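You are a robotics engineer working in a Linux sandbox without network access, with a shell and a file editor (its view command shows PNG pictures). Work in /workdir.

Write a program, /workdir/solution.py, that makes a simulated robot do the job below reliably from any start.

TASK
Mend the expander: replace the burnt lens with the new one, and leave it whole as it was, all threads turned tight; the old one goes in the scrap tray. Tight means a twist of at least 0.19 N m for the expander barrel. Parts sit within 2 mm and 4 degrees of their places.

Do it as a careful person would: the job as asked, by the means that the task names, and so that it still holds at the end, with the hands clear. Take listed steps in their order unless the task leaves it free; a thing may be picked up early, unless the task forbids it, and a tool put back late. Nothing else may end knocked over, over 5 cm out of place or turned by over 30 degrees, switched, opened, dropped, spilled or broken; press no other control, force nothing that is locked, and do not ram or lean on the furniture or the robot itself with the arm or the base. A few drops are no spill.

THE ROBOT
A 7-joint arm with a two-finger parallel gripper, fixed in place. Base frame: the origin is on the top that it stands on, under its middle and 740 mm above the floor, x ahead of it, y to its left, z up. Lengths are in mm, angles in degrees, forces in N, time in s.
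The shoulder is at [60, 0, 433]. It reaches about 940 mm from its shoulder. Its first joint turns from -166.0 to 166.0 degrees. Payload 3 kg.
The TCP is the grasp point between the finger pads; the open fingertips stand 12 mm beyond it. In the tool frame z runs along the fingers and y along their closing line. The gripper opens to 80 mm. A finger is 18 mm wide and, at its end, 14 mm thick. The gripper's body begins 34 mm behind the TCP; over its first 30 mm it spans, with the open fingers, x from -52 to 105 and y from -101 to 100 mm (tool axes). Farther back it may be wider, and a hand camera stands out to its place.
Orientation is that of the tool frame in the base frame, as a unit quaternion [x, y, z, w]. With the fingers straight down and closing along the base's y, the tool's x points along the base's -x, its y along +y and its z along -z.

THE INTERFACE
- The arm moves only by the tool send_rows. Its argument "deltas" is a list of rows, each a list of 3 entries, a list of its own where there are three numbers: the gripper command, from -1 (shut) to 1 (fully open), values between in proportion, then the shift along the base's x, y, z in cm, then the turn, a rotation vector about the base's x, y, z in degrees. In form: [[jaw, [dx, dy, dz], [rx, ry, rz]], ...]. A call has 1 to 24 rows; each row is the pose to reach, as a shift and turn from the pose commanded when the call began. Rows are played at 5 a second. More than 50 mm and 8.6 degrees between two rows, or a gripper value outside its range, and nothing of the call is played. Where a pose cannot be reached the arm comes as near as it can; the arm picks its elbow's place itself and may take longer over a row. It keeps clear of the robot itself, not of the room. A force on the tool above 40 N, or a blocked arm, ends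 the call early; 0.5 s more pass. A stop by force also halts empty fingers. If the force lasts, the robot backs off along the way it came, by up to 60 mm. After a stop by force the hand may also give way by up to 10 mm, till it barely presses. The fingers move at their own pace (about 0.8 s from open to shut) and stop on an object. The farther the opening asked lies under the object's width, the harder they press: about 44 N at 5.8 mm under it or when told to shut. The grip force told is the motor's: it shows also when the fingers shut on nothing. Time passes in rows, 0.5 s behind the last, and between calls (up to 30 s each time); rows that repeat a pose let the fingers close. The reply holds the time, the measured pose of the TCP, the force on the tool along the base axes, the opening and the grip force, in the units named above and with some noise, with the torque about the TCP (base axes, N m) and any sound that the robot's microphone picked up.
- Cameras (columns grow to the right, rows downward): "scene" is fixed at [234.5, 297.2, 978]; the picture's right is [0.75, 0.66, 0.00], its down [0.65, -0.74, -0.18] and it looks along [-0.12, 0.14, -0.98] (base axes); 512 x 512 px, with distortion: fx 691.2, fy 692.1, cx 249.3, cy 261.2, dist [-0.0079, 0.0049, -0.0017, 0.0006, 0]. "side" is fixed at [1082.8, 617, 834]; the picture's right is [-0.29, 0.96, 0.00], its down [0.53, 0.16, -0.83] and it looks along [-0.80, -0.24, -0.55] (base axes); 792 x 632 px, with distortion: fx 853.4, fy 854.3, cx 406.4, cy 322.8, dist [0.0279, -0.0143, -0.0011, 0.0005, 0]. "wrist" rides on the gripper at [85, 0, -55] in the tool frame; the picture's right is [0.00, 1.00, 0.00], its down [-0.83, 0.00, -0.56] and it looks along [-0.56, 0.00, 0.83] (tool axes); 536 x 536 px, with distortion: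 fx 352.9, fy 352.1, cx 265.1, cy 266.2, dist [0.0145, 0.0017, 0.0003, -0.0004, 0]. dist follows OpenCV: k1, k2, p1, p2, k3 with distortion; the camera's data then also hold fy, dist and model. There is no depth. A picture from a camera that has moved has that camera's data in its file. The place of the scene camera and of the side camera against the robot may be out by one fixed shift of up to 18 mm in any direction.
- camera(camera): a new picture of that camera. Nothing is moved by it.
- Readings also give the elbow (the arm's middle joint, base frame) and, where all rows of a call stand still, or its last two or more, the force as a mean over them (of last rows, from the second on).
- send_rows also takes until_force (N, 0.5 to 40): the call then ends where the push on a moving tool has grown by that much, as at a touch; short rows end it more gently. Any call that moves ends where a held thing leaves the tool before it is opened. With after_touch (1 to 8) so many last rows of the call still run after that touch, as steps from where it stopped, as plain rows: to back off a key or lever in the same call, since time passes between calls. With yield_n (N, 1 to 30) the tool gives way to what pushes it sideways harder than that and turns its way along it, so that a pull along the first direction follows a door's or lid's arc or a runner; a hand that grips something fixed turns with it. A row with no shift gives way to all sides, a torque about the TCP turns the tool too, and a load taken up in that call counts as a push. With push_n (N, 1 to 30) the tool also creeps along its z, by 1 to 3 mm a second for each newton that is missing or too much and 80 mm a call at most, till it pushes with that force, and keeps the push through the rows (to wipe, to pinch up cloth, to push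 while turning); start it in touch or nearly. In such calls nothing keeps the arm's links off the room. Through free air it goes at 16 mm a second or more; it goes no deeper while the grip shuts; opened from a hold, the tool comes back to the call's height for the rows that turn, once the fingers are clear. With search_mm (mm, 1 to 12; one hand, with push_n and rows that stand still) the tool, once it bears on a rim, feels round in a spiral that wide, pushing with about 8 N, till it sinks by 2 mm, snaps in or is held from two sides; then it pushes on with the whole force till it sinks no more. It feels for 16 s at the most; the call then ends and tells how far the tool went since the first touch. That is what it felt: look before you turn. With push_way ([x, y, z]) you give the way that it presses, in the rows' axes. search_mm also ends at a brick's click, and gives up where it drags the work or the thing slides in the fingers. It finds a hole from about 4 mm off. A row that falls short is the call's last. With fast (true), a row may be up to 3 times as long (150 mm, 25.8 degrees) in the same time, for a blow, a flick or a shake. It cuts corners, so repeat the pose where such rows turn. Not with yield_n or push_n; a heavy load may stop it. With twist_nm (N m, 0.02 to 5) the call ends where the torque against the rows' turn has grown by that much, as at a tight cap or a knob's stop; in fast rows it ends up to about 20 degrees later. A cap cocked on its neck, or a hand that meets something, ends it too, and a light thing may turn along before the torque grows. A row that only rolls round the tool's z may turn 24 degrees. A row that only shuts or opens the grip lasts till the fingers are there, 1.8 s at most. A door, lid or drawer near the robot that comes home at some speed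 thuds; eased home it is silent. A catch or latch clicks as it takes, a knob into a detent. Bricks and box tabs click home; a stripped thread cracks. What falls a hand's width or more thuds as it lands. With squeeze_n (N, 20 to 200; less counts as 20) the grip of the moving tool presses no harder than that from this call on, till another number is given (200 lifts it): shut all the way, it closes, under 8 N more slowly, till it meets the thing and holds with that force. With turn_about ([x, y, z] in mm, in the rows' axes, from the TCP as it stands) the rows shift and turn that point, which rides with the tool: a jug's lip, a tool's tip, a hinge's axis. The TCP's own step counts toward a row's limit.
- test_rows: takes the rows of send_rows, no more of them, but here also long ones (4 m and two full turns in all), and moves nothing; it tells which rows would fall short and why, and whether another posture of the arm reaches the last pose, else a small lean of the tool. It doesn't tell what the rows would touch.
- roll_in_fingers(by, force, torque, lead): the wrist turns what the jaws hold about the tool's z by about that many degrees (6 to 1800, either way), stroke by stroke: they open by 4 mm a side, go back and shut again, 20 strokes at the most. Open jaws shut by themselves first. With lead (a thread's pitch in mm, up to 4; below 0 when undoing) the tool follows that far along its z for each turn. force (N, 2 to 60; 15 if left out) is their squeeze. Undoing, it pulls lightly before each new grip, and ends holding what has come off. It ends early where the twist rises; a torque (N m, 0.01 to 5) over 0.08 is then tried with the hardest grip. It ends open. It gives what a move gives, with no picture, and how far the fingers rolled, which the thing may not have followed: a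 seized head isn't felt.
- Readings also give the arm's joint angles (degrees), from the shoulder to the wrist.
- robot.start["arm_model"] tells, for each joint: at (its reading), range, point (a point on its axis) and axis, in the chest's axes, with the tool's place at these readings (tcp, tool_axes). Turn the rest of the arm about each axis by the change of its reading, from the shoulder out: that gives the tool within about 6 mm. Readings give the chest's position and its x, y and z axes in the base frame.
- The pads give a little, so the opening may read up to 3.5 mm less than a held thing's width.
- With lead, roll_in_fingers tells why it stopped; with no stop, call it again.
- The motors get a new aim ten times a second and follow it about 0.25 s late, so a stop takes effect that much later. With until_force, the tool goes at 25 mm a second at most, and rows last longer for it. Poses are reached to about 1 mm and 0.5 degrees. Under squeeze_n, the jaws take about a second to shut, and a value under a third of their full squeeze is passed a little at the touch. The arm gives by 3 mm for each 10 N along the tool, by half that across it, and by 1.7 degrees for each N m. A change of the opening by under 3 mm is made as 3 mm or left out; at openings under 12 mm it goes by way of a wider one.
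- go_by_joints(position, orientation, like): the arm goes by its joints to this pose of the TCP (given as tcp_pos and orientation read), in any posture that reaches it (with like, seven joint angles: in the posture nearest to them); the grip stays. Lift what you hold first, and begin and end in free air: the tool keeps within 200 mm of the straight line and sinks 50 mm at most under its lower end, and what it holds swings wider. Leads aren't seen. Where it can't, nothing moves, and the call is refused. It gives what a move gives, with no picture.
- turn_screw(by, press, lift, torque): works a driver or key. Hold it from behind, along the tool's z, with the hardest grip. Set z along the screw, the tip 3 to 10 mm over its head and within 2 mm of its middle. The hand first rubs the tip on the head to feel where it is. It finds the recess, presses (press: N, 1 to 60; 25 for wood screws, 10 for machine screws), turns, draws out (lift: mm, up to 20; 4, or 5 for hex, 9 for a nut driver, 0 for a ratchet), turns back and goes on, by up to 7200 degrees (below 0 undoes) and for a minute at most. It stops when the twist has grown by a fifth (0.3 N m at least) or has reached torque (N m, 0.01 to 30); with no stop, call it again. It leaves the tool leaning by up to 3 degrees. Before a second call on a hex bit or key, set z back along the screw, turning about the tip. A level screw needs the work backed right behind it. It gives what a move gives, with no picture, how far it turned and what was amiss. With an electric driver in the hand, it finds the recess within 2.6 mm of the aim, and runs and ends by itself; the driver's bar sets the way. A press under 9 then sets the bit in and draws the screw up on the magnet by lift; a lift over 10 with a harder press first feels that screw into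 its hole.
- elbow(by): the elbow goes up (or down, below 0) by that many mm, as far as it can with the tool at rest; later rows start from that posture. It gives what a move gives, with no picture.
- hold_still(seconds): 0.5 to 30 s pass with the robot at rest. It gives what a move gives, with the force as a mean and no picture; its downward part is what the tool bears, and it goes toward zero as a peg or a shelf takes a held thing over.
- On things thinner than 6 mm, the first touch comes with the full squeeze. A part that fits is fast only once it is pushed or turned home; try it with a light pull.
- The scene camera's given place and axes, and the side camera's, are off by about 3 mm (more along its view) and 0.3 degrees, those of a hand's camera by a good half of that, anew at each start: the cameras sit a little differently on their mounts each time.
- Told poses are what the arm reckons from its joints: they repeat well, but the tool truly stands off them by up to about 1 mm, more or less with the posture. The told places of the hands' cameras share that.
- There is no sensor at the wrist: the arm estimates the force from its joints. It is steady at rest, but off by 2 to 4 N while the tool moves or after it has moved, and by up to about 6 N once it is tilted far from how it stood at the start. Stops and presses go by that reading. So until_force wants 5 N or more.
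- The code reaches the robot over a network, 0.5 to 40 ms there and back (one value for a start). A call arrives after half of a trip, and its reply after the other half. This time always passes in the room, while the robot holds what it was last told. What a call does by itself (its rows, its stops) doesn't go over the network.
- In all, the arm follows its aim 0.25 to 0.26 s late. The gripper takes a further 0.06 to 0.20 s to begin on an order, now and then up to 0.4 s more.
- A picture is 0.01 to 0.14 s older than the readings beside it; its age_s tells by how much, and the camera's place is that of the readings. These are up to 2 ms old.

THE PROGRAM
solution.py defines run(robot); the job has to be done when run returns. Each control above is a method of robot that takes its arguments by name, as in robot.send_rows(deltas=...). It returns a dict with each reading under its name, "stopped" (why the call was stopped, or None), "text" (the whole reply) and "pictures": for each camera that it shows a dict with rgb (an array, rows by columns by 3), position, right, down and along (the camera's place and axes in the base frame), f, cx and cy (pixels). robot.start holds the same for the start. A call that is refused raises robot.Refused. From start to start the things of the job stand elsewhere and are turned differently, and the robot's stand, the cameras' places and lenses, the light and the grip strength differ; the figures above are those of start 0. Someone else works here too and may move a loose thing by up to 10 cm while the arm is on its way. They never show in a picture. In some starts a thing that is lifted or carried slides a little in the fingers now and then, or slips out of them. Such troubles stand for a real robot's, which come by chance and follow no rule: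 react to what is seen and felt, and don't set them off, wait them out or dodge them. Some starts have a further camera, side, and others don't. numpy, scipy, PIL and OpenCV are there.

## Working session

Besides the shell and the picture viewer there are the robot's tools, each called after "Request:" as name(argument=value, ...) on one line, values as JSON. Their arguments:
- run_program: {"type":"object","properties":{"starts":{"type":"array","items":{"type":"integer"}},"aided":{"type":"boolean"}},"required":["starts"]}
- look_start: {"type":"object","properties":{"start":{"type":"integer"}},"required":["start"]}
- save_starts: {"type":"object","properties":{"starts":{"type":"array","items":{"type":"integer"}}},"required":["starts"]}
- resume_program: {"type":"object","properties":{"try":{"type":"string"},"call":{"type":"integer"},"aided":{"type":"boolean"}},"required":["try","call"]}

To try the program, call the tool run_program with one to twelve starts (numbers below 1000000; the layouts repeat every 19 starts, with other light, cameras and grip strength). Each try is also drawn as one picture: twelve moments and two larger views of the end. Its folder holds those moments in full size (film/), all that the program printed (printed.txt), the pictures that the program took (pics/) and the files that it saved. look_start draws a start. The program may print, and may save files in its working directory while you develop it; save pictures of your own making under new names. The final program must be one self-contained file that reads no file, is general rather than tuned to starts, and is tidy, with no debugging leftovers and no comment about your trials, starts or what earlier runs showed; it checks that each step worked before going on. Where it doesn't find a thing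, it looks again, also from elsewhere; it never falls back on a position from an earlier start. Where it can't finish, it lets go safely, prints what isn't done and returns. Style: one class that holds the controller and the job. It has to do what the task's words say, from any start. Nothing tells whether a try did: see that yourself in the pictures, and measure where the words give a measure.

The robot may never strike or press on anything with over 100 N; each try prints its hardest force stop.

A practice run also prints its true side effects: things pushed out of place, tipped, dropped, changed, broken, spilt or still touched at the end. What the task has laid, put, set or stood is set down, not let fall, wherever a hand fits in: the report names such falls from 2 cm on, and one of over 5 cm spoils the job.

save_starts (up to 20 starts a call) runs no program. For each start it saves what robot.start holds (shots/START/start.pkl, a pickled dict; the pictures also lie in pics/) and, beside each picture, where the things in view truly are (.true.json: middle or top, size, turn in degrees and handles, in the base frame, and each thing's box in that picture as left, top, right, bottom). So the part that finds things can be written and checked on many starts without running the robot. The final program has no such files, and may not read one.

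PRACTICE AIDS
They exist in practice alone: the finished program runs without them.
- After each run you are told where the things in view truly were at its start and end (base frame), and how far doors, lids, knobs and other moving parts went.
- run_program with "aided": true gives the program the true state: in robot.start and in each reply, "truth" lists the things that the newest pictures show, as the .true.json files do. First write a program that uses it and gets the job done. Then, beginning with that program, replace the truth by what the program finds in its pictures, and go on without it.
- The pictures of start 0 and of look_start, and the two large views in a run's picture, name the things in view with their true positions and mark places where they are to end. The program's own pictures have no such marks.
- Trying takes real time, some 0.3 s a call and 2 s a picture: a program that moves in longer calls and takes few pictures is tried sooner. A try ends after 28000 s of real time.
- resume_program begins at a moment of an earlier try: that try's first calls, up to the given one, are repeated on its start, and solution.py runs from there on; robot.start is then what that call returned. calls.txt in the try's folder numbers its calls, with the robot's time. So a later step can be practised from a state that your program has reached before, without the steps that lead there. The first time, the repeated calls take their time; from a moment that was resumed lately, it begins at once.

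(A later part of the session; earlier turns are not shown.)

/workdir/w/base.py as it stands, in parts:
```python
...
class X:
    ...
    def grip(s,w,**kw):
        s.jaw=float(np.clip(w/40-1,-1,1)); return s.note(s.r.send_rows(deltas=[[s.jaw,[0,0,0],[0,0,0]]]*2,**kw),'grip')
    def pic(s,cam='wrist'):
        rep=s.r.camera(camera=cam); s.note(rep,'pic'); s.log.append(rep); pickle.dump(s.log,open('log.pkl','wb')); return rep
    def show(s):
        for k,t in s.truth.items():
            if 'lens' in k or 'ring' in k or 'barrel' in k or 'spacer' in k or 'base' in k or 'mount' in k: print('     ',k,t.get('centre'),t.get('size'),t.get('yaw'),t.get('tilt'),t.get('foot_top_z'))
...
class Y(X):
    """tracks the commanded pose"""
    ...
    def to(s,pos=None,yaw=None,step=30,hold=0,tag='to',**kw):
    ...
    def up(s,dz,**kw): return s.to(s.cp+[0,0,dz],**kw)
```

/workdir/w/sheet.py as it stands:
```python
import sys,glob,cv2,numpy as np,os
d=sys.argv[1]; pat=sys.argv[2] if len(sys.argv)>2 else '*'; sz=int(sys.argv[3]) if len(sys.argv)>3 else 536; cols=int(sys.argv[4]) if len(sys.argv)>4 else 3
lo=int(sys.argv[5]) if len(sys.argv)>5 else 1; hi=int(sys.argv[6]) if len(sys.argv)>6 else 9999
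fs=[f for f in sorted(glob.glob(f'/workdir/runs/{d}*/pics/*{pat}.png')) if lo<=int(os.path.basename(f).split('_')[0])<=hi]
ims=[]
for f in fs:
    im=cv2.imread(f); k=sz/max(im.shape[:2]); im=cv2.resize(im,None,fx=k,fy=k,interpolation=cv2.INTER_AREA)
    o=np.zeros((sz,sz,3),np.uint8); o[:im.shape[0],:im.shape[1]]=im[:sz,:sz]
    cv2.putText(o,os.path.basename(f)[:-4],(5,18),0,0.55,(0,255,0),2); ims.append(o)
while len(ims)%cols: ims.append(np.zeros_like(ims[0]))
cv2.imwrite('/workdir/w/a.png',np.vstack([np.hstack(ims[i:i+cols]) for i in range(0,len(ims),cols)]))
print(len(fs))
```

Request:
run_program(starts=[2], aided=true)

```text
start 2: the program ran to its end; ended at 95 s after 63 calls; force stops 0; side effects: exp barrel is still touched; picture: runs/005_start2/film.png
truly, at the start (base frame, mm): new lens middle [262.0, -25.0, 9.0], turned 94.0 degrees; output lens middle [280.0, 47.0, 83.0], turned 0.0 degrees; pressure ring middle [280.0, 47.0, 95.0], turned 0.0 degrees; expander barrel middle [280.0, 47.0, 69.0], turned 0.0 degrees; exp scrap top [495.0, 92.0, 4.0], turned -2.0 degrees; scrap tray middle [495.0, 92.0, 13.0], turned -2.0 degrees; slotted post middle [635.0, 157.0, 55.0], turned -2.0 degrees; guard roof middle [670.0, 12.0, 16.0], turned 0.0 degrees; beam dump middle [725.0, 157.0, 18.0], turned 0.0 degrees
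truly, at the end (base frame, mm): new lens middle [262.0, -25.0, 9.0], turned 94.0 degrees; spacer tube middle [280.0, 47.0, 65.0], turned 0.0 degrees; output lens middle [280.0, 47.0, 83.0], turned 0.0 degrees; pressure ring middle [280.0, 47.0, 95.0], turned 0.0 degrees; expander barrel middle [280.0, 48.0, 156.0], turned 90.0 degrees; burnt lens middle [280.0, 47.0, 46.0], turned 0.0 degrees; exp scrap top [495.0, 92.0, 4.0], turned -2.0 degrees; scrap tray middle [495.0, 92.0, 13.0], turned -2.0 degrees; expander leaflet middle [165.0, 327.0, 133.0], turned -12.0 degrees; slotted post middle [635.0, 157.0, 55.0], turned -2.0 degrees; guard roof middle [670.0, 12.0, 16.0], turned 0.0 degrees
': 0, 'foot_top_z': [34.0, 112.0]}
to t 80.9 p [279.5, 46.3, 92.0] yaw 90.3 z [-0.001, 0.001, -1.0] F [-7.5, -4.1, 12.2] T [-0.14, -0.72, 0.02] w 53.8 40.8 q [-5.6, 25.1, 2.2, 156.1, -139.2, 1.3, -134.6] stop None []
     err [-0.5 -0.7  0. ]
grip t 82.4 p [279.5, 46.3, 91.9] yaw 90.2 z [-0.001, 0.001, -1.0] F [-1.0, 0.5, -1.2] T [-0.02, -0.05, -0.06] w 65.7 0.1 q [-5.6, 25.1, 2.2, 156.1, -139.3, 1.3, -134.5] stop None []
     ['mean force: [-1.24, 0.18, -1.15]']
roll t 84.8 p [279.9, 46.9, 91.9] yaw -90.3 z [0.006, -0.003, -1.0] F [-0.7, -0.7, -0.5] T [0.09, 0.01, -0.03] w 65.7 0.0 q [-55.4, 31.1, 38.5, 164.1, -116.4, 21.0, 7.0] stop None []
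grip t 86.1 p [279.7, 46.9, 91.8] yaw -89.8 z [0.003, -0.003, -1.0] F [-0.6, -0.4, 1.0] T [0.13, -0.05, 0.02] w 53.8 40.3 q [-55.3, 31.0, 38.4, 164.1, -116.4, 20.9, 6.5] stop None []
     ['mean force: [-0.84, -0.53, -0.25]']
roll t 88.4 p [279.4, 46.9, 91.8] yaw 90.1 z [-0.0, 0.003, -1.0] F [-1.3, 0.1, -0.2] T [0.04, 0.04, 0.07] w 53.8 40.4 q [-6.9, 25.1, 3.3, 156.3, -138.6, 1.8, -135.4] stop None []
pull t 89.8 p [279.7, 46.9, 94.6] yaw 90.0 z [0.0, 0.003, -1.0] F [-1.1, 1.1, -2.3] T [0.0, 0.04, -0.04] w 53.8 39.9 q [-6.2, 24.4, 2.5, 156.6, -138.1, 1.3, -135.7] stop None []
     ['mean force: [-1.04, 1.08, -2.11]']
     err [-0.3 -0.1 -0.4]
{'name': 'expander barrel', 'centre': [280.0, 47.0, 76.0], 'size': [54.0, 54.0, 77.0], 'yaw': 180.0, 'tilt': 0, 'foot_top_z': [37.0, 115.0]}
roll t 91.4 p [280.1, 47.3, 94.6] yaw -0.2 z [0.002, -0.002, -1.0] F [-0.8, 0.1, -4.1] T [0.07, 0.1, 0.0] w 53.8 40.3 q [-32.5, 25.0, 21.3, 161.7, -120.6, 10.3, -71.8] stop None []
to t 92.8 p [280.6, 47.1, 115.1] yaw -0.1 z [-0.0, -0.002, -1.0] F [-0.7, -0.7, -4.1] T [0.07, 0.11, -0.08] w 53.8 40.7 q [-29.8, 18.6, 18.7, 164.8, -113.2, 6.5, -78.6] stop None []
     err [0.6 0.1 0.1]
to t 95.4 p [279.9, 47.5, 175.0] yaw -0.1 z [0.002, -0.004, -1.0] F [0.5, 0.2, -2.7] T [-0.03, 0.25, 0.0] w 53.8 40.4 q [62.1, 14.2, -63.2, 160.8, -134.7, -17.7, -44.1] stop None []
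     err [-0.1  0.5  0. ]
      new lens [262.0, -25.0, 9.0] [42.0, 42.0, 18.0] 94.0 0 [0.0, 18.0]
      output lens [280.0, 47.0, 83.0] [42.0, 42.0, 18.0] 0.0 0 [74.0, 92.0]
      pressure ring [280.0, 47.0, 95.0] [42.0, 42.0, 15.0] 0.0 0 [87.0, 102.0]
      expander barrel [280.0, 48.0, 156.0] [54.0, 54.0, 77.0] 90.0 0 [117.0, 195.0]
      burnt lens [280.0, 47.0, 46.0] [42.0, 42.0, 18.0] 0.0 0 [37.0, 55.0]
      spacer tube [280.0, 47.0, 65.0] [42.0, 42.0, 29.0] 0.0 0 [50.0, 79.0]
```

```bash
cd /workdir; grep -v "mean force" runs/005_start2/printed.txt | sed 's/ q \[.*//' | cut -c1-170 | sed -n '1,22p;66,90p'; python3 w/sheet.py 005 'wrist' 536 4 70; ls runs/005*/pics | tr '\n' ' '
```

```text
start t 0.0 p [473.0, -19.8, 330.4] yaw 179.9 z [-0.002, 0.0, -1.0] F [0.0, 0.0, 0.0] T [0.0, 0.0, 0.0] w 80.0 0.0
plan 15.595107741222023 [  54.35   11.27  -52.4   158.3  -148.4   -17.2   -27.94]
gbj t 4.3 p [279.7, 47.4, 180.0] yaw 0.0 z [0.002, 0.002, -1.0] F [0.2, 0.3, -0.9] T [0.04, 0.12, -0.14] w 80.0 0.1
to t 5.8 p [279.8, 47.2, 87.5] yaw 0.1 z [0.0, 0.0, -1.0] F [0.5, -1.1, 0.1] T [0.13, 0.17, 0.09] w 80.0 0.1
     err [-0.2  0.2 -0.5]
grip t 6.9 p [280.0, 47.4, 87.6] yaw 0.1 z [-0.0, 0.002, -1.0] F [-0.1, -1.0, -0.7] T [0.1, 0.12, 0.08] w 65.9 0.0
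roll t 8.4 p [280.3, 46.5, 88.1] yaw -90.4 z [-0.001, 0.004, -1.0] F [-0.3, -0.6, -0.4] T [0.12, 0.11, -0.02] w 65.9 0.0
grip t 9.8 p [279.6, 46.8, 87.9] yaw -89.8 z [-0.001, -0.001, -1.0] F [0.7, -1.1, 0.2] T [0.36, 0.31, 0.0] w 53.8 40.4
roll t 12.1 p [279.6, 47.2, 88.3] yaw 90.4 z [-0.001, -0.001, -1.0] F [-0.8, 2.0, 4.4] T [0.36, 0.2, -0.12] w 53.8 40.3
pull t 13.4 p [279.6, 47.2, 88.3] yaw 90.2 z [-0.001, -0.001, -1.0] F [-4.5, -1.1, 5.2] T [-0.22, -0.66, -0.08] w 53.8 40.5
     err [-0.4  0.2 -2.7]
to t 14.2 p [279.6, 47.2, 88.4] yaw 90.0 z [-0.001, -0.001, -1.0] F [-1.7, -2.3, -1.3] T [-0.38, -0.29, -0.05] w 53.8 40.3
     err [-0.4  0.2 -0.1]
grip t 15.7 p [279.7, 47.2, 88.3] yaw 90.0 z [-0.001, -0.001, -1.0] F [-1.3, 0.4, -2.0] T [-0.04, 0.0, -0.1] w 65.7 0.1
roll t 18.0 p [280.1, 47.1, 88.0] yaw -90.4 z [-0.003, 0.003, -1.0] F [0.7, -0.1, -1.9] T [0.13, 0.18, 0.03] w 65.7 0.1
grip t 19.4 p [279.7, 47.0, 88.0] yaw -89.8 z [-0.004, 0.001, -1.0] F [-0.1, 1.4, 0.7] T [-0.03, 0.07, 0.05] w 53.8 40.0
roll t 21.7 p [279.5, 47.0, 88.3] yaw 90.4 z [-0.003, -0.0, -1.0] F [1.9, 2.0, -8.1] T [0.34, 0.56, -0.07] w 53.8 40.3
pull t 23.0 p [279.6, 47.0, 88.4] yaw 90.1 z [-0.0, 0.003, -1.0] F [-3.2, -0.2, -23.0] T [0.19, 0.38, -0.08] w 53.8 39.9
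     err [-0.4  0.  -3.1]
to t 23.8 p [279.6, 47.0, 88.4] yaw 90.0 z [-0.001, 0.001, -1.0] F [-1.7, 1.6, -5.5] T [0.21, 0.49, -0.09] w 53.8 40.7
     err [-0.4  0.  -0.6]
grip t 25.3 p [279.6, 47.1, 88.4] yaw 90.0 z [-0.001, 0.001, -1.0] F [-1.1, 1.3, -0.9] T [-0.08, 0.04, 0.02] w 65.7 0.0
pull t 80.1 p [279.5, 46.3, 92.0] yaw 90.3 z [0.0, 0.0, -1.0] F [-2.7, -4.5, -15.4] T [0.23, 0.45, -0.04] w 53.8 40.0
     err [-0.5 -0.7 -2.5]
{'name': 'expander barrel', 'centre': [280.0, 47.0, 73.0], 'size': [54.0, 54.0, 77.0], 'yaw': 0.0, 'tilt': 0, 'foot_top_z': [34.0, 112.0]}
to t 80.9 p [279.5, 46.3, 92.0] yaw 90.3 z [-0.001, 0.001, -1.0] F [-7.5, -4.1, 12.2] T [-0.14, -0.72, 0.02] w 53.8 40.8
     err [-0.5 -0.7  0. ]
grip t 82.4 p [279.5, 46.3, 91.9] yaw 90.2 z [-0.001, 0.001, -1.0] F [-1.0, 0.5, -1.2] T [-0.02, -0.05, -0.06] w 65.7 0.1
roll t 84.8 p [279.9, 46.9, 91.9] yaw -90.3 z [0.006, -0.003, -1.0] F [-0.7, -0.7, -0.5] T [0.09, 0.01, -0.03] w 65.7 0.0
grip t 86.1 p [279.7, 46.9, 91.8] yaw -89.8 z [0.003, -0.003, -1.0] F [-0.6, -0.4, 1.0] T [0.13, -0.05, 0.02] w 53.8 40.3
roll t 88.4 p [279.4, 46.9, 91.8] yaw 90.1 z [-0.0, 0.003, -1.0] F [-1.3, 0.1, -0.2] T [0.04, 0.04, 0.07] w 53.8 40.4
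pull t 89.8 p [279.7, 46.9, 94.6] yaw 90.0 z [0.0, 0.003, -1.0] F [-1.1, 1.1, -2.3] T [0.0, 0.04, -0.04] w 53.8 39.9
     err [-0.3 -0.1 -0.4]
{'name': 'expander barrel', 'centre': [280.0, 47.0, 76.0], 'size': [54.0, 54.0, 77.0], 'yaw': 180.0, 'tilt': 0, 'foot_top_z': [37.0, 115.0]}
roll t 91.4 p [280.1, 47.3, 94.6] yaw -0.2 z [0.002, -0.002, -1.0] F [-0.8, 0.1, -4.1] T [0.07, 0.1, 0.0] w 53.8 40.3
to t 92.8 p [280.6, 47.1, 115.1] yaw -0.1 z [-0.0, -0.002, -1.0] F [-0.7, -0.7, -4.1] T [0.07, 0.11, -0.08] w 53.8 40.7
     err [0.6 0.1 0.1]
to t 95.4 p [279.9, 47.5, 175.0] yaw -0.1 z [0.002, -0.004, -1.0] F [0.5, 0.2, -2.7] T [-0.03, 0.25, 0.0] w 53.8 40.4
     err [-0.1  0.5  0. ]
      new lens [262.0, -25.0, 9.0] [42.0, 42.0, 18.0] 94.0 0 [0.0, 18.0]
      output lens [280.0, 47.0, 83.0] [42.0, 42.0, 18.0] 0.0 0 [74.0, 92.0]
      pressure ring [280.0, 47.0, 95.0] [42.0, 42.0, 15.0] 0.0 0 [87.0, 102.0]
      expander barrel [280.0, 48.0, 156.0] [54.0, 54.0, 77.0] 90.0 0 [117.0, 195.0]
      burnt lens [280.0, 47.0, 46.0] [42.0, 42.0, 18.0] 0.0 0 [37.0, 55.0]
      spacer tube [280.0, 47.0, 65.0] [42.0, 42.0, 29.0] 0.0 0 [50.0, 79.0]
4
000_scene.json 000_scene.png 000_side.json 000_side.png 000_wrist.json 000_wrist.png 063_wrist.json 063_wrist.png 072_wrist.json 072_wrist.png 075_wrist.json 075_wrist.png 077_wrist.json 077_wrist.png 079_wrist.json 079_wrist.png 
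```

View /workdir/w/a.png

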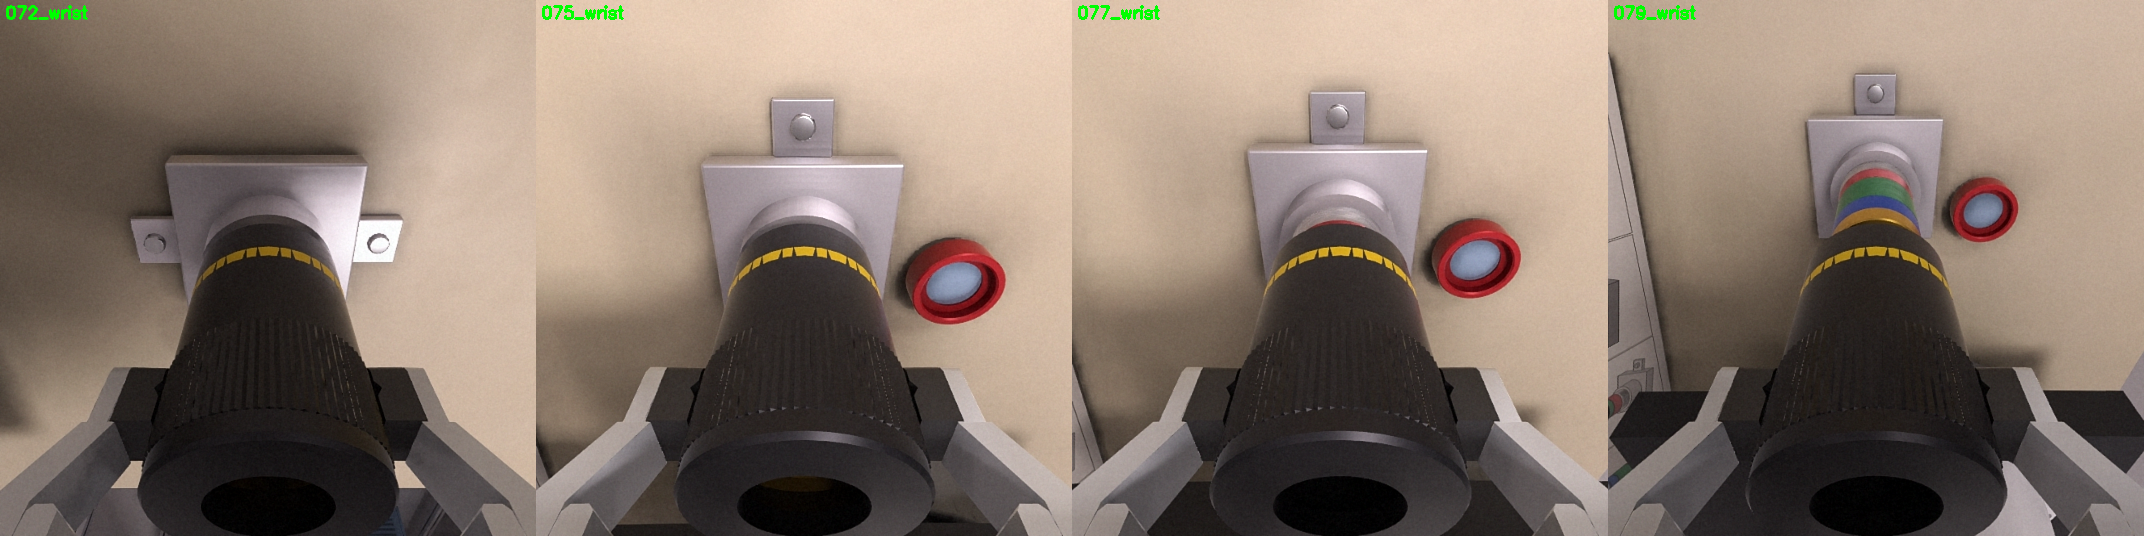

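```bash
cd /workdir; cat w/kin0.py w/base.py > solution.py; cat >> solution.py <<'E'
def run(robot):
    x=Y(robot); x.jaw=-1
    c=np.array([280,47.])
    x.to([370,-130,175],0); x.to([370,-130,65],0); x.pic()
    x.up(-15,step=2,until_force=6,tag='touch'); x.pic(); x.show()
    x.grip(80); x.up(70); x.pic()
    x.to([370,-130,150]);x.to([*c,150]); x.pic()
    spots=[(380,40),(380,-30),(450,-60),(495,92)]
    for (name,zg,foot),sp in zip((('pressure ring',105.5,87),('output lens',88,74),('spacer tube',69,50),('burnt lens',51,37)),spots):
        print('=====',name)
        x.grip(62)
        x.to([*c,zg+25]); x.pic()
        x.to([*c,zg],step=10); x.pic()
        x.grip(0,squeeze_n=25); x.pic()
        x.up(12,step=4); x.pic()
        x.to([*c,zg+40]); x.pic();x.show()
        if name=='burnt lens': break
        x.to([*sp,zg+40]); x.to([*sp,zg-foot+6]); 
        x.up(-10,step=2,until_force=6,tag='touch'); x.pic()
        x.grip(62); x.up(30); x.pic(); x.show()
        x.to([*sp,zg+15]);x.to([*c,zg+15])
E
```

```text
(no output)
```

Request:
resume_program(try="005_start2", call=63, aided=true)

```text
start 2: the program ran to its end; ended at 164 s after 82 calls; force stops 3, the hardest at 53 N; side effects: none; picture: runs/006_start2/film.png
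truly, at the start (base frame, mm): new lens middle [262.0, -25.0, 9.0], turned 94.0 degrees; output lens middle [280.0, 47.0, 83.0], turned 0.0 degrees; pressure ring middle [280.0, 47.0, 95.0], turned 0.0 degrees; expander barrel middle [280.0, 47.0, 69.0], turned 0.0 degrees; exp scrap top [495.0, 92.0, 4.0], turned -2.0 degrees; scrap tray middle [495.0, 92.0, 13.0], turned -2.0 degrees; slotted post middle [635.0, 157.0, 55.0], turned -2.0 degrees; guard roof middle [670.0, 12.0, 16.0], turned 0.0 degrees; beam dump middle [725.0, 157.0, 18.0], turned 0.0 degrees
truly, at the end (base frame, mm): new lens middle [262.0, -25.0, 9.0], turned 94.0 degrees; spacer tube middle [380.0, -30.0, 15.0], turned 0.0 degrees; output lens middle [380.0, -30.0, 33.0], turned 0.0 degrees; pressure ring middle [380.0, 40.0, 8.0], turned 0.0 degrees; expander barrel middle [370.0, -134.0, 39.0], turned 89.0 degrees; burnt lens middle [280.0, 47.0, 46.0], turned 0.0 degrees; exp scrap top [495.0, 92.0, 4.0], turned -2.0 degrees; scrap tray middle [495.0, 92.0, 13.0], turned -2.0 degrees; expander leaflet middle [165.0, 327.0, 133.0], turned -12.0 degrees; slotted post middle [635.0, 157.0, 55.0], turned -2.0 degrees; guard roof middle [670.0, 12.0, 16.0], turned 0.0 degrees
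0.25, 0.21, -0.05] w 61.4 0.1 q [-18.6, 26.8, 11.1, 157.9, -130.2, 6.6, -58.2] stop None []
     ['mean force: [1.18, -0.91, -0.9]', 'stops so far: 1, the hardest at 53 N']
to t 157.9 p [280.5, 47.6, 75.5] yaw -0.1 z [-0.0, -0.002, -1.0] F [-0.8, -0.4, -0.1] T [0.11, 0.08, 0.01] w 61.4 0.0 q [-19.7, 28.9, 12.3, 157.0, -131.6, 8.0, -56.9] stop None []
     ['stops so far: 1, the hardest at 53 N']
     err [ 0.5  0.6 -0.5]
to t 159.1 p [280.4, 47.4, 51.2] yaw -0.1 z [0.0, -0.0, -1.0] F [-0.4, -0.8, -0.7] T [0.2, 0.11, 0.02] w 61.4 0.1 q [-22.1, 35.0, 14.3, 154.2, -135.3, 11.7, -54.3] stop None []
     ['stops so far: 1, the hardest at 53 N']
     err [0.4 0.4 0.2]
grip t 161.1 p [280.2, 47.0, 51.2] yaw -0.1 z [-0.0, -0.002, -1.0] F [0.1, -1.4, -1.2] T [0.73, 0.13, 0.03] w 42.9 22.6 q [-22.1, 34.9, 14.3, 154.3, -135.3, 11.7, -54.3] stop None []
     ['mean force: [-0.27, -0.91, -0.68]', 'stops so far: 1, the hardest at 53 N']
to t 162.7 p [280.2, 47.0, 51.6] yaw -0.2 z [-0.0, -0.004, -1.0] F [-1.9, -0.4, 0.5] T [-0.56, 0.14, -0.04] w 42.9 22.6 q [-22.0, 34.8, 14.2, 154.3, -135.2, 11.7, -54.3] stop stopped in row 3: the force on the tool passed its limit at 40 N (the readings are from after the stop); the commanded pose is now the measured one []
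     ['stops so far: 2, the hardest at 53 N', 'stopped in row 3: the force on the tool passed its limit at 40 N (the readings are from after the stop); the commanded pose is now the measured one']
     err [  0.2   0.  -11.4]
to t 163.7 p [280.2, 47.2, 52.8] yaw -0.3 z [-0.002, -0.01, -1.0] F [-0.4, -1.8, 1.0] T [0.58, 0.07, -0.04] w 42.9 21.8 q [-21.3, 34.4, 13.8, 154.6, -134.2, 11.7, -54.7] stop stopped in row 2: the force on the tool passed its limit at 42 N (the readings are from after the stop); the commanded pose is now the measured one []
     ['stops so far: 3, the hardest at 53 N', 'stopped in row 2: the force on the tool passed its limit at 42 N (the readings are from after the stop); the commanded pose is now the measured one']
     err [  0.2   0.2 -38.2]
      new lens [262.0, -25.0, 9.0] [42.0, 42.0, 18.0] 94.0 0 [0.0, 18.0]
      spacer tube [380.0, -30.0, 15.0] [42.0, 42.0, 29.0] 0.0 0 [0.0, 29.0]
      output lens [380.0, -30.0, 33.0] [42.0, 42.0, 18.0] 0.0 0 [24.0, 42.0]
      pressure ring [380.0, 40.0, 8.0] [42.0, 42.0, 15.0] 0.0 0 [0.0, 15.0]
      expander barrel [370.0, -134.0, 39.0] [54.0, 54.0, 77.0] 89.0 0 [0.0, 77.0]
      burnt lens [280.0, 47.0, 46.0] [42.0, 42.0, 18.0] 0.0 0 [37.0, 55.0]
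```

```bash
cd /workdir; grep -v -e "mean force" -e "stops so far: ., the hardest at .. N'\]" -e '  err' runs/006_start2/printed.txt | sed 's/ q \[[^]]*\]//; s/ z \[[^]]*\]//; s/stop None \[\]//' | grep -v '^      ' | cut -c1-200 | sed -n '1,62p'; python3 w/sheet.py 006 'wrist' 400 6 80
```

```text
start t 95.4 p [279.7, 47.6, 174.9] yaw -0.1 F [0.5, 0.3, -2.7] T [-0.05, 0.24, -0.01] w 53.8 40.3 stop None ['wrist']
to t 97.4 p [369.8, -130.9, 175.3] yaw -0.0 F [0.0, 1.3, -3.4] T [-0.09, 0.2, -0.02] w 53.8 40.4 
to t 98.7 p [370.4, -130.6, 64.8] yaw 0.1 F [-0.4, 0.5, -1.1] T [0.03, 0.08, 0.11] w 53.8 40.0 
touch t 100.6 p [370.6, -130.5, 57.4] yaw -0.0 F [-1.0, 0.5, -1.4] T [0.05, 0.11, 0.01] w 53.8 40.5 stop stopped in row 7: the force on the tool changed by as much as was asked; the commanded pose now
     ["stopped in row 7: the force on the tool changed by as much as was asked; the commanded pose now lies on the row's line, as far along as the tool got"]
grip t 101.8 p [370.6, -130.5, 57.3] yaw -0.0 F [-1.2, 0.2, 0.5] T [0.06, 0.11, 0.01] w 79.8 0.0 
to t 103.1 p [370.1, -130.1, 126.9] yaw -0.1 F [-1.1, -0.1, -2.0] T [0.0, -0.12, -0.02] w 79.8 0.0 
to t 103.9 p [369.3, -129.5, 149.9] yaw -0.1 F [-0.2, 0.4, -2.4] T [-0.02, 0.1, -0.05] w 79.8 0.0 
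to t 105.8 p [279.1, 47.1, 150.0] yaw -0.1 F [-0.5, -0.2, -0.9] T [0.0, 0.02, -0.17] w 79.8 0.0 
===== pressure ring
grip t 107.2 p [279.2, 46.9, 150.0] yaw -0.1 F [-0.6, -0.1, -1.0] T [0.01, 0.01, -0.18] w 61.8 0.1 
to t 108.2 p [280.0, 46.5, 129.6] yaw -0.0 F [-0.6, 1.0, -0.6] T [-0.14, 0.08, -0.04] w 61.8 0.1 
to t 109.3 p [279.9, 46.7, 105.2] yaw -0.1 F [-0.6, 0.6, -0.2] T [-0.04, 0.05, 0.11] w 61.8 0.1 
grip t 111.3 p [279.9, 46.8, 105.3] yaw -0.0 F [-0.5, 0.6, 0.0] T [-0.05, 0.05, 0.11] w 41.6 21.9 
to t 112.5 p [280.0, 47.3, 117.8] yaw -0.1 F [-1.6, 1.4, -4.0] T [-0.14, -0.09, 0.02] w 41.6 22.1 
to t 113.8 p [279.5, 46.8, 145.4] yaw -0.1 F [-1.2, 0.9, -3.0] T [-0.01, -0.1, -0.06] w 41.6 22.4 
to t 115.2 p [379.9, 39.8, 145.2] yaw 0.0 F [-2.2, -1.1, -1.3] T [0.1, -0.08, 0.07] w 41.6 21.7 
to t 116.7 p [380.6, 39.6, 24.6] yaw 0.0 F [-1.0, -0.4, -3.1] T [-0.02, 0.08, 0.02] w 41.6 21.3 
touch t 118.3 p [380.1, 39.7, 17.8] yaw -0.1 F [-0.4, -0.6, -0.8] T [0.0, 0.06, 0.0] w 41.6 22.2 stop stopped in row 5: the force on the tool changed by as much as was asked; the commanded pose now li
     ["stopped in row 5: the force on the tool changed by as much as was asked; the commanded pose now lies on the row's line, as far along as the tool got"]
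grip t 119.5 p [380.1, 39.7, 17.8] yaw -0.1 F [-0.4, -0.3, -0.9] T [-0.01, 0.07, 0.0] w 61.6 0.1 
to t 120.2 p [379.8, 40.3, 48.3] yaw -0.1 F [-1.3, -0.4, -0.6] T [-0.01, -0.03, 0.01] w 61.6 0.0 
to t 121.4 p [380.0, 40.5, 121.1] yaw -0.1 F [-1.5, -0.1, -3.3] T [0.05, -0.13, -0.1] w 61.6 0.1 
to t 122.7 p [279.8, 47.1, 121.5] yaw -0.0 F [0.2, -1.5, -2.7] T [0.25, 0.12, -0.01] w 61.6 0.1 
===== output lens
grip t 123.7 p [280.0, 47.2, 121.2] yaw -0.1 F [0.1, -1.3, -3.0] T [0.22, 0.11, -0.01] w 61.6 0.2 
to t 124.4 p [280.4, 47.4, 112.9] yaw -0.0 F [-0.2, -1.1, -1.7] T [0.19, 0.08, 0.01] w 61.6 0.0 
to t 125.6 p [279.7, 47.1, 88.2] yaw -0.1 F [-0.7, 0.0, -1.8] T [0.02, -0.07, -0.01] w 61.6 0.1 
grip t 127.6 p [279.5, 47.4, 87.8] yaw -0.1 F [-0.8, 0.4, -1.9] T [0.0, -0.07, -0.02] w 41.6 21.6 
to t 128.8 p [279.5, 47.5, 100.2] yaw -0.0 F [0.2, 0.2, -2.6] T [-0.02, 0.09, -0.13] w 41.6 21.8 
to t 129.6 p [279.6, 47.2, 128.4] yaw -0.1 F [0.0, 1.2, -2.6] T [-0.07, 0.13, 0.03] w 41.6 22.1 
to t 131.2 p [379.2, -30.2, 127.9] yaw -0.1 F [-1.2, 1.4, -1.5] T [-0.15, 0.02, 0.05] w 41.6 21.9 
to t 132.6 p [379.7, -28.5, 42.8] yaw 0.1 F [1.5, 3.7, -2.1] T [-0.2, 0.16, -0.02] w 41.6 22.3 stop stopped in row 4: the force on the tool passed its limit at 53 N (the readings are from after the st
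     ['stops so far: 1, the hardest at 53 N', 'stopped in row 4: the force on the tool passed its limit at 53 N (the readings are from after the stop); the commanded pose is now the measured one']
touch t 133.6 p [379.4, -29.7, 42.6] yaw 0.0 F [-1.2, -0.6, -1.9] T [0.16, 0.05, 0.05] w 41.6 21.9 stop stopped in row 2: the force on the tool changed by as much as was asked; the commanded pose now 
     ['stops so far: 1, the hardest at 53 N', "stopped in row 2: the force on the tool changed by as much as was asked; the commanded pose now lies on the row's line, as far along as the tool got"]
grip t 134.8 p [379.5, -29.9, 42.6] yaw -0.1 F [-0.7, -2.5, -1.5] T [0.29, 0.09, 0.02] w 61.6 0.0 
to t 135.5 p [380.3, -28.5, 73.2] yaw -0.1 F [-0.2, -1.5, -3.1] T [0.18, 0.19, -0.08] w 61.6 0.0 
to t 136.5 p [380.4, -29.5, 103.4] yaw -0.1 F [-0.2, -1.1, -1.9] T [0.08, 0.11, -0.03] w 61.6 0.1 
to t 138.0 p [280.9, 46.9, 103.1] yaw -0.1 F [0.3, 0.5, -1.3] T [-0.07, 0.16, -0.02] w 61.6 0.0 
===== spacer tube
grip t 138.9 p [280.5, 46.9, 103.2] yaw -0.1 F [0.2, 0.4, -0.8] T [-0.07, 0.18, -0.02] w 61.6 0.1 
to t 139.7 p [280.4, 47.3, 94.3] yaw -0.1 F [0.4, -0.4, -0.2] T [0.08, 0.21, -0.03] w 61.6 0.1 
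to t 140.8 p [280.3, 47.4, 68.4] yaw -0.1 F [-0.7, 0.2, 0.1] T [-0.05, 0.1, -0.07] w 61.6 0.1 
grip t 144.3 p [280.3, 47.3, 68.4] yaw -0.1 F [-0.6, 0.3, 0.0] T [-0.05, 0.1, -0.07] w 0.0 0.1 
to t 145.5 p [280.3, 47.4, 81.1] yaw -0.1 F [-0.9, 1.2, -2.1] T [-0.04, 0.0, -0.13] w 0.0 0.1 
to t 146.3 p [280.2, 47.0, 109.4] yaw -0.1 F [0.6, 0.9, -1.7] T [0.05, 0.2, 0.0] w 0.0 0.1 
to t 148.3 p [450.1, -59.8, 108.9] yaw -0.1 F [-0.7, 1.2, -1.7] T [-0.06, 0.07, -0.08] w 0.0 0.0 
to t 149.4 p [449.8, -59.6, 24.9] yaw -0.1 F [-0.7, -1.1, -1.3] T [0.12, -0.02, 0.08] w 0.0 0.2 
touch t 150.9 p [450.4, -59.9, 14.7] yaw -0.1 F [-0.9, 0.2, -1.1] T [0.07, -0.1, 0.07] w 0.0 0.1 
grip t 152.5 p [450.5, -60.0, 14.8] yaw -0.1 F [-0.8, 0.3, -1.1] T [0.06, -0.1, 0.09] w 61.4 0.2 
to t 153.3 p [450.2, -59.6, 44.9] yaw -0.2 F [0.1, 1.1, -2.5] T [-0.1, 0.12, -0.02] w 61.4 0.1 
to t 154.3 p [450.0, -60.1, 84.6] yaw -0.1 F [-0.1, 0.6, -2.8] T [-0.01, 0.2, -0.02] w 61.4 0.0 
to t 156.2 p [280.2, 46.6, 84.2] yaw -0.1 F [1.3, -1.0, -0.7] T [0.27, 0.23, -0.04] w 61.4 0.1 
===== burnt lens
grip t 157.2 p [280.4, 46.6, 83.9] yaw -0.1 F [1.1, -0.9, -0.9] T [0.25, 0.21, -0.05] w 61.4 0.1 
to t 157.9 p [280.5, 47.6, 75.5] yaw -0.1 F [-0.8, -0.4, -0.1] T [0.11, 0.08, 0.01] w 61.4 0.0 
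to t 159.1 p [280.4, 47.4, 51.2] yaw -0.1 F [-0.4, -0.8, -0.7] T [0.2, 0.11, 0.02] w 61.4 0.1 
grip t 161.1 p [280.2, 47.0, 51.2] yaw -0.1 F [0.1, -1.4, -1.2] T [0.73, 0.13, 0.03] w 42.9 22.6 
to t 162.7 p [280.2, 47.0, 51.6] yaw -0.2 F [-1.9, -0.4, 0.5] T [-0.56, 0.14, -0.04] w 42.9 22.6 stop stopped in row 3: the force on the tool passed its limit at 40 N (the readings are from after the 
     ['stops so far: 2, the hardest at 53 N', 'stopped in row 3: the force on the tool passed its limit at 40 N (the readings are from after the stop); the commanded pose is now the measured one']
to t 163.7 p [280.2, 47.2, 52.8] yaw -0.3 F [-0.4, -1.8, 1.0] T [0.58, 0.07, -0.04] w 42.9 21.8 stop stopped in row 2: the force on the tool passed its limit at 42 N (the readings are from after the s
31
```

View /workdir/w/a.png

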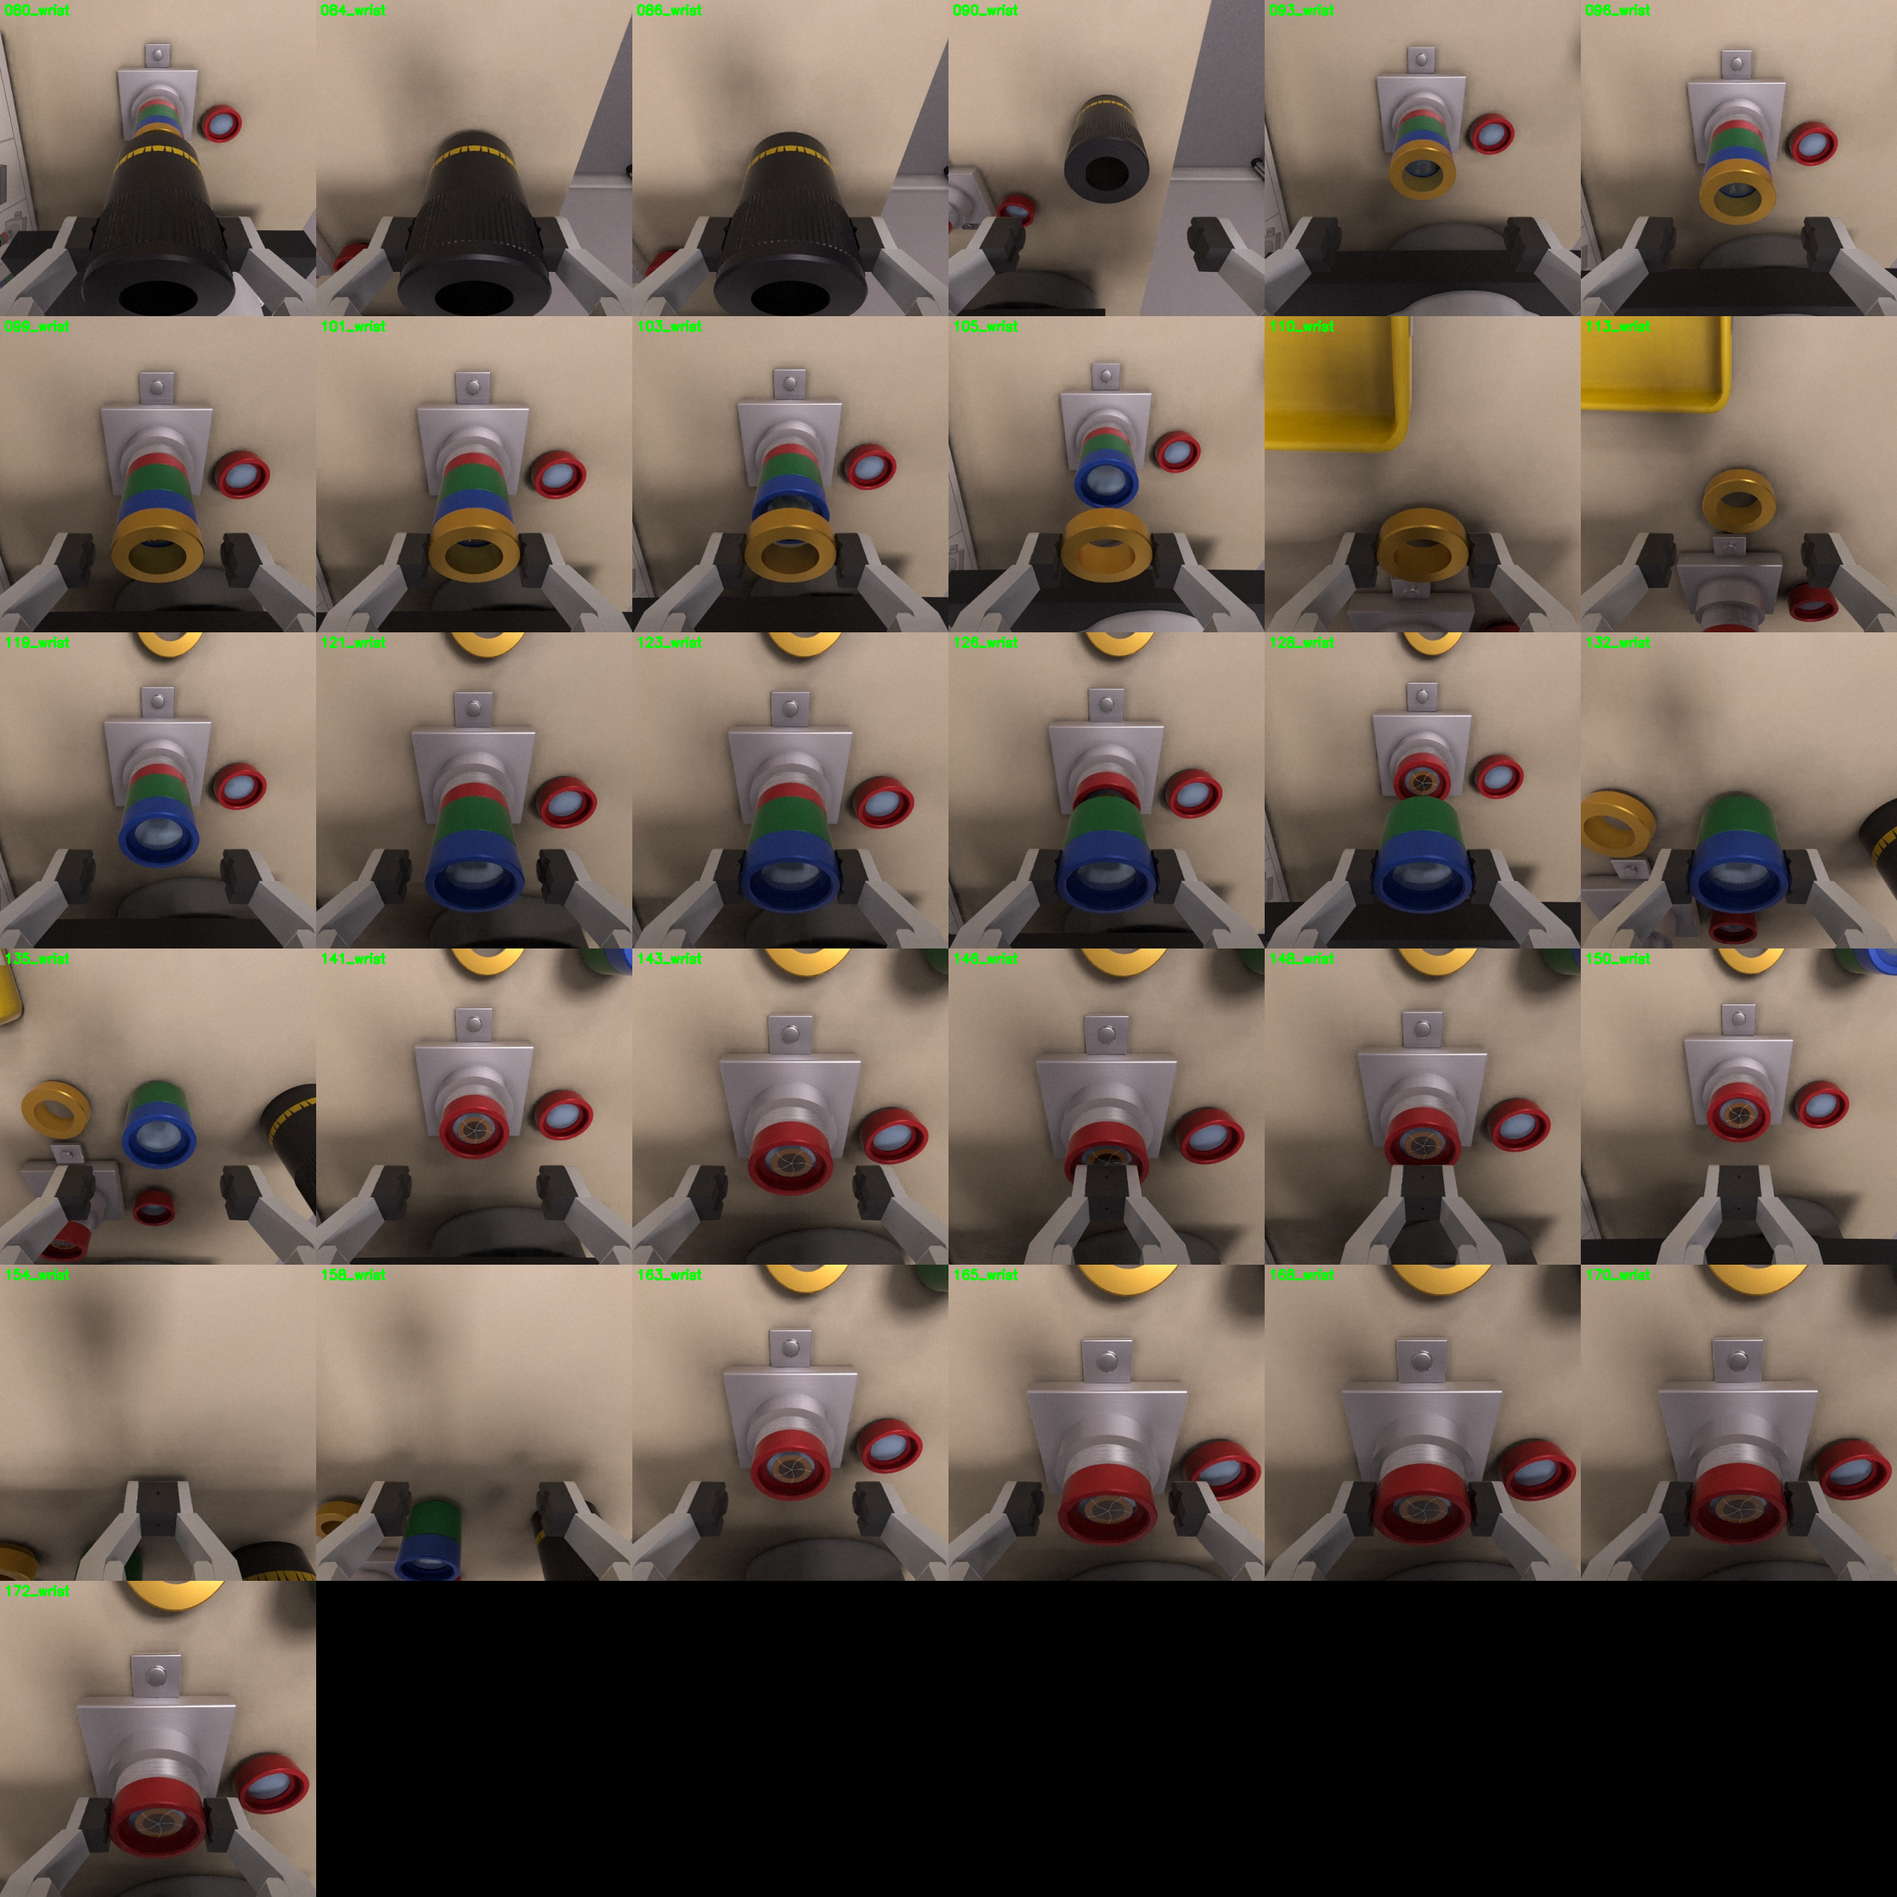

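```bash
cd /workdir; python3 -c "
import cv2,numpy as np
g=lambda n,x,y,w=260:cv2.resize(np.clip(255*(cv2.imread(f'runs/006_start2/pics/{n}_wrist.png')[y:y+w,x:x+w]/255.)**.7,0,255).astype(np.uint8),(650,650),interpolation=cv2.INTER_CUBIC)
cv2.imwrite('w/a.png',np.vstack([np.hstack([g('105',138,210),g('121',138,230),g('165',138,230)]),np.hstack([g('135',60,160,300),g('090',150,120),g('163',330,200,200)])]))
"
```

```text
(no output)
```

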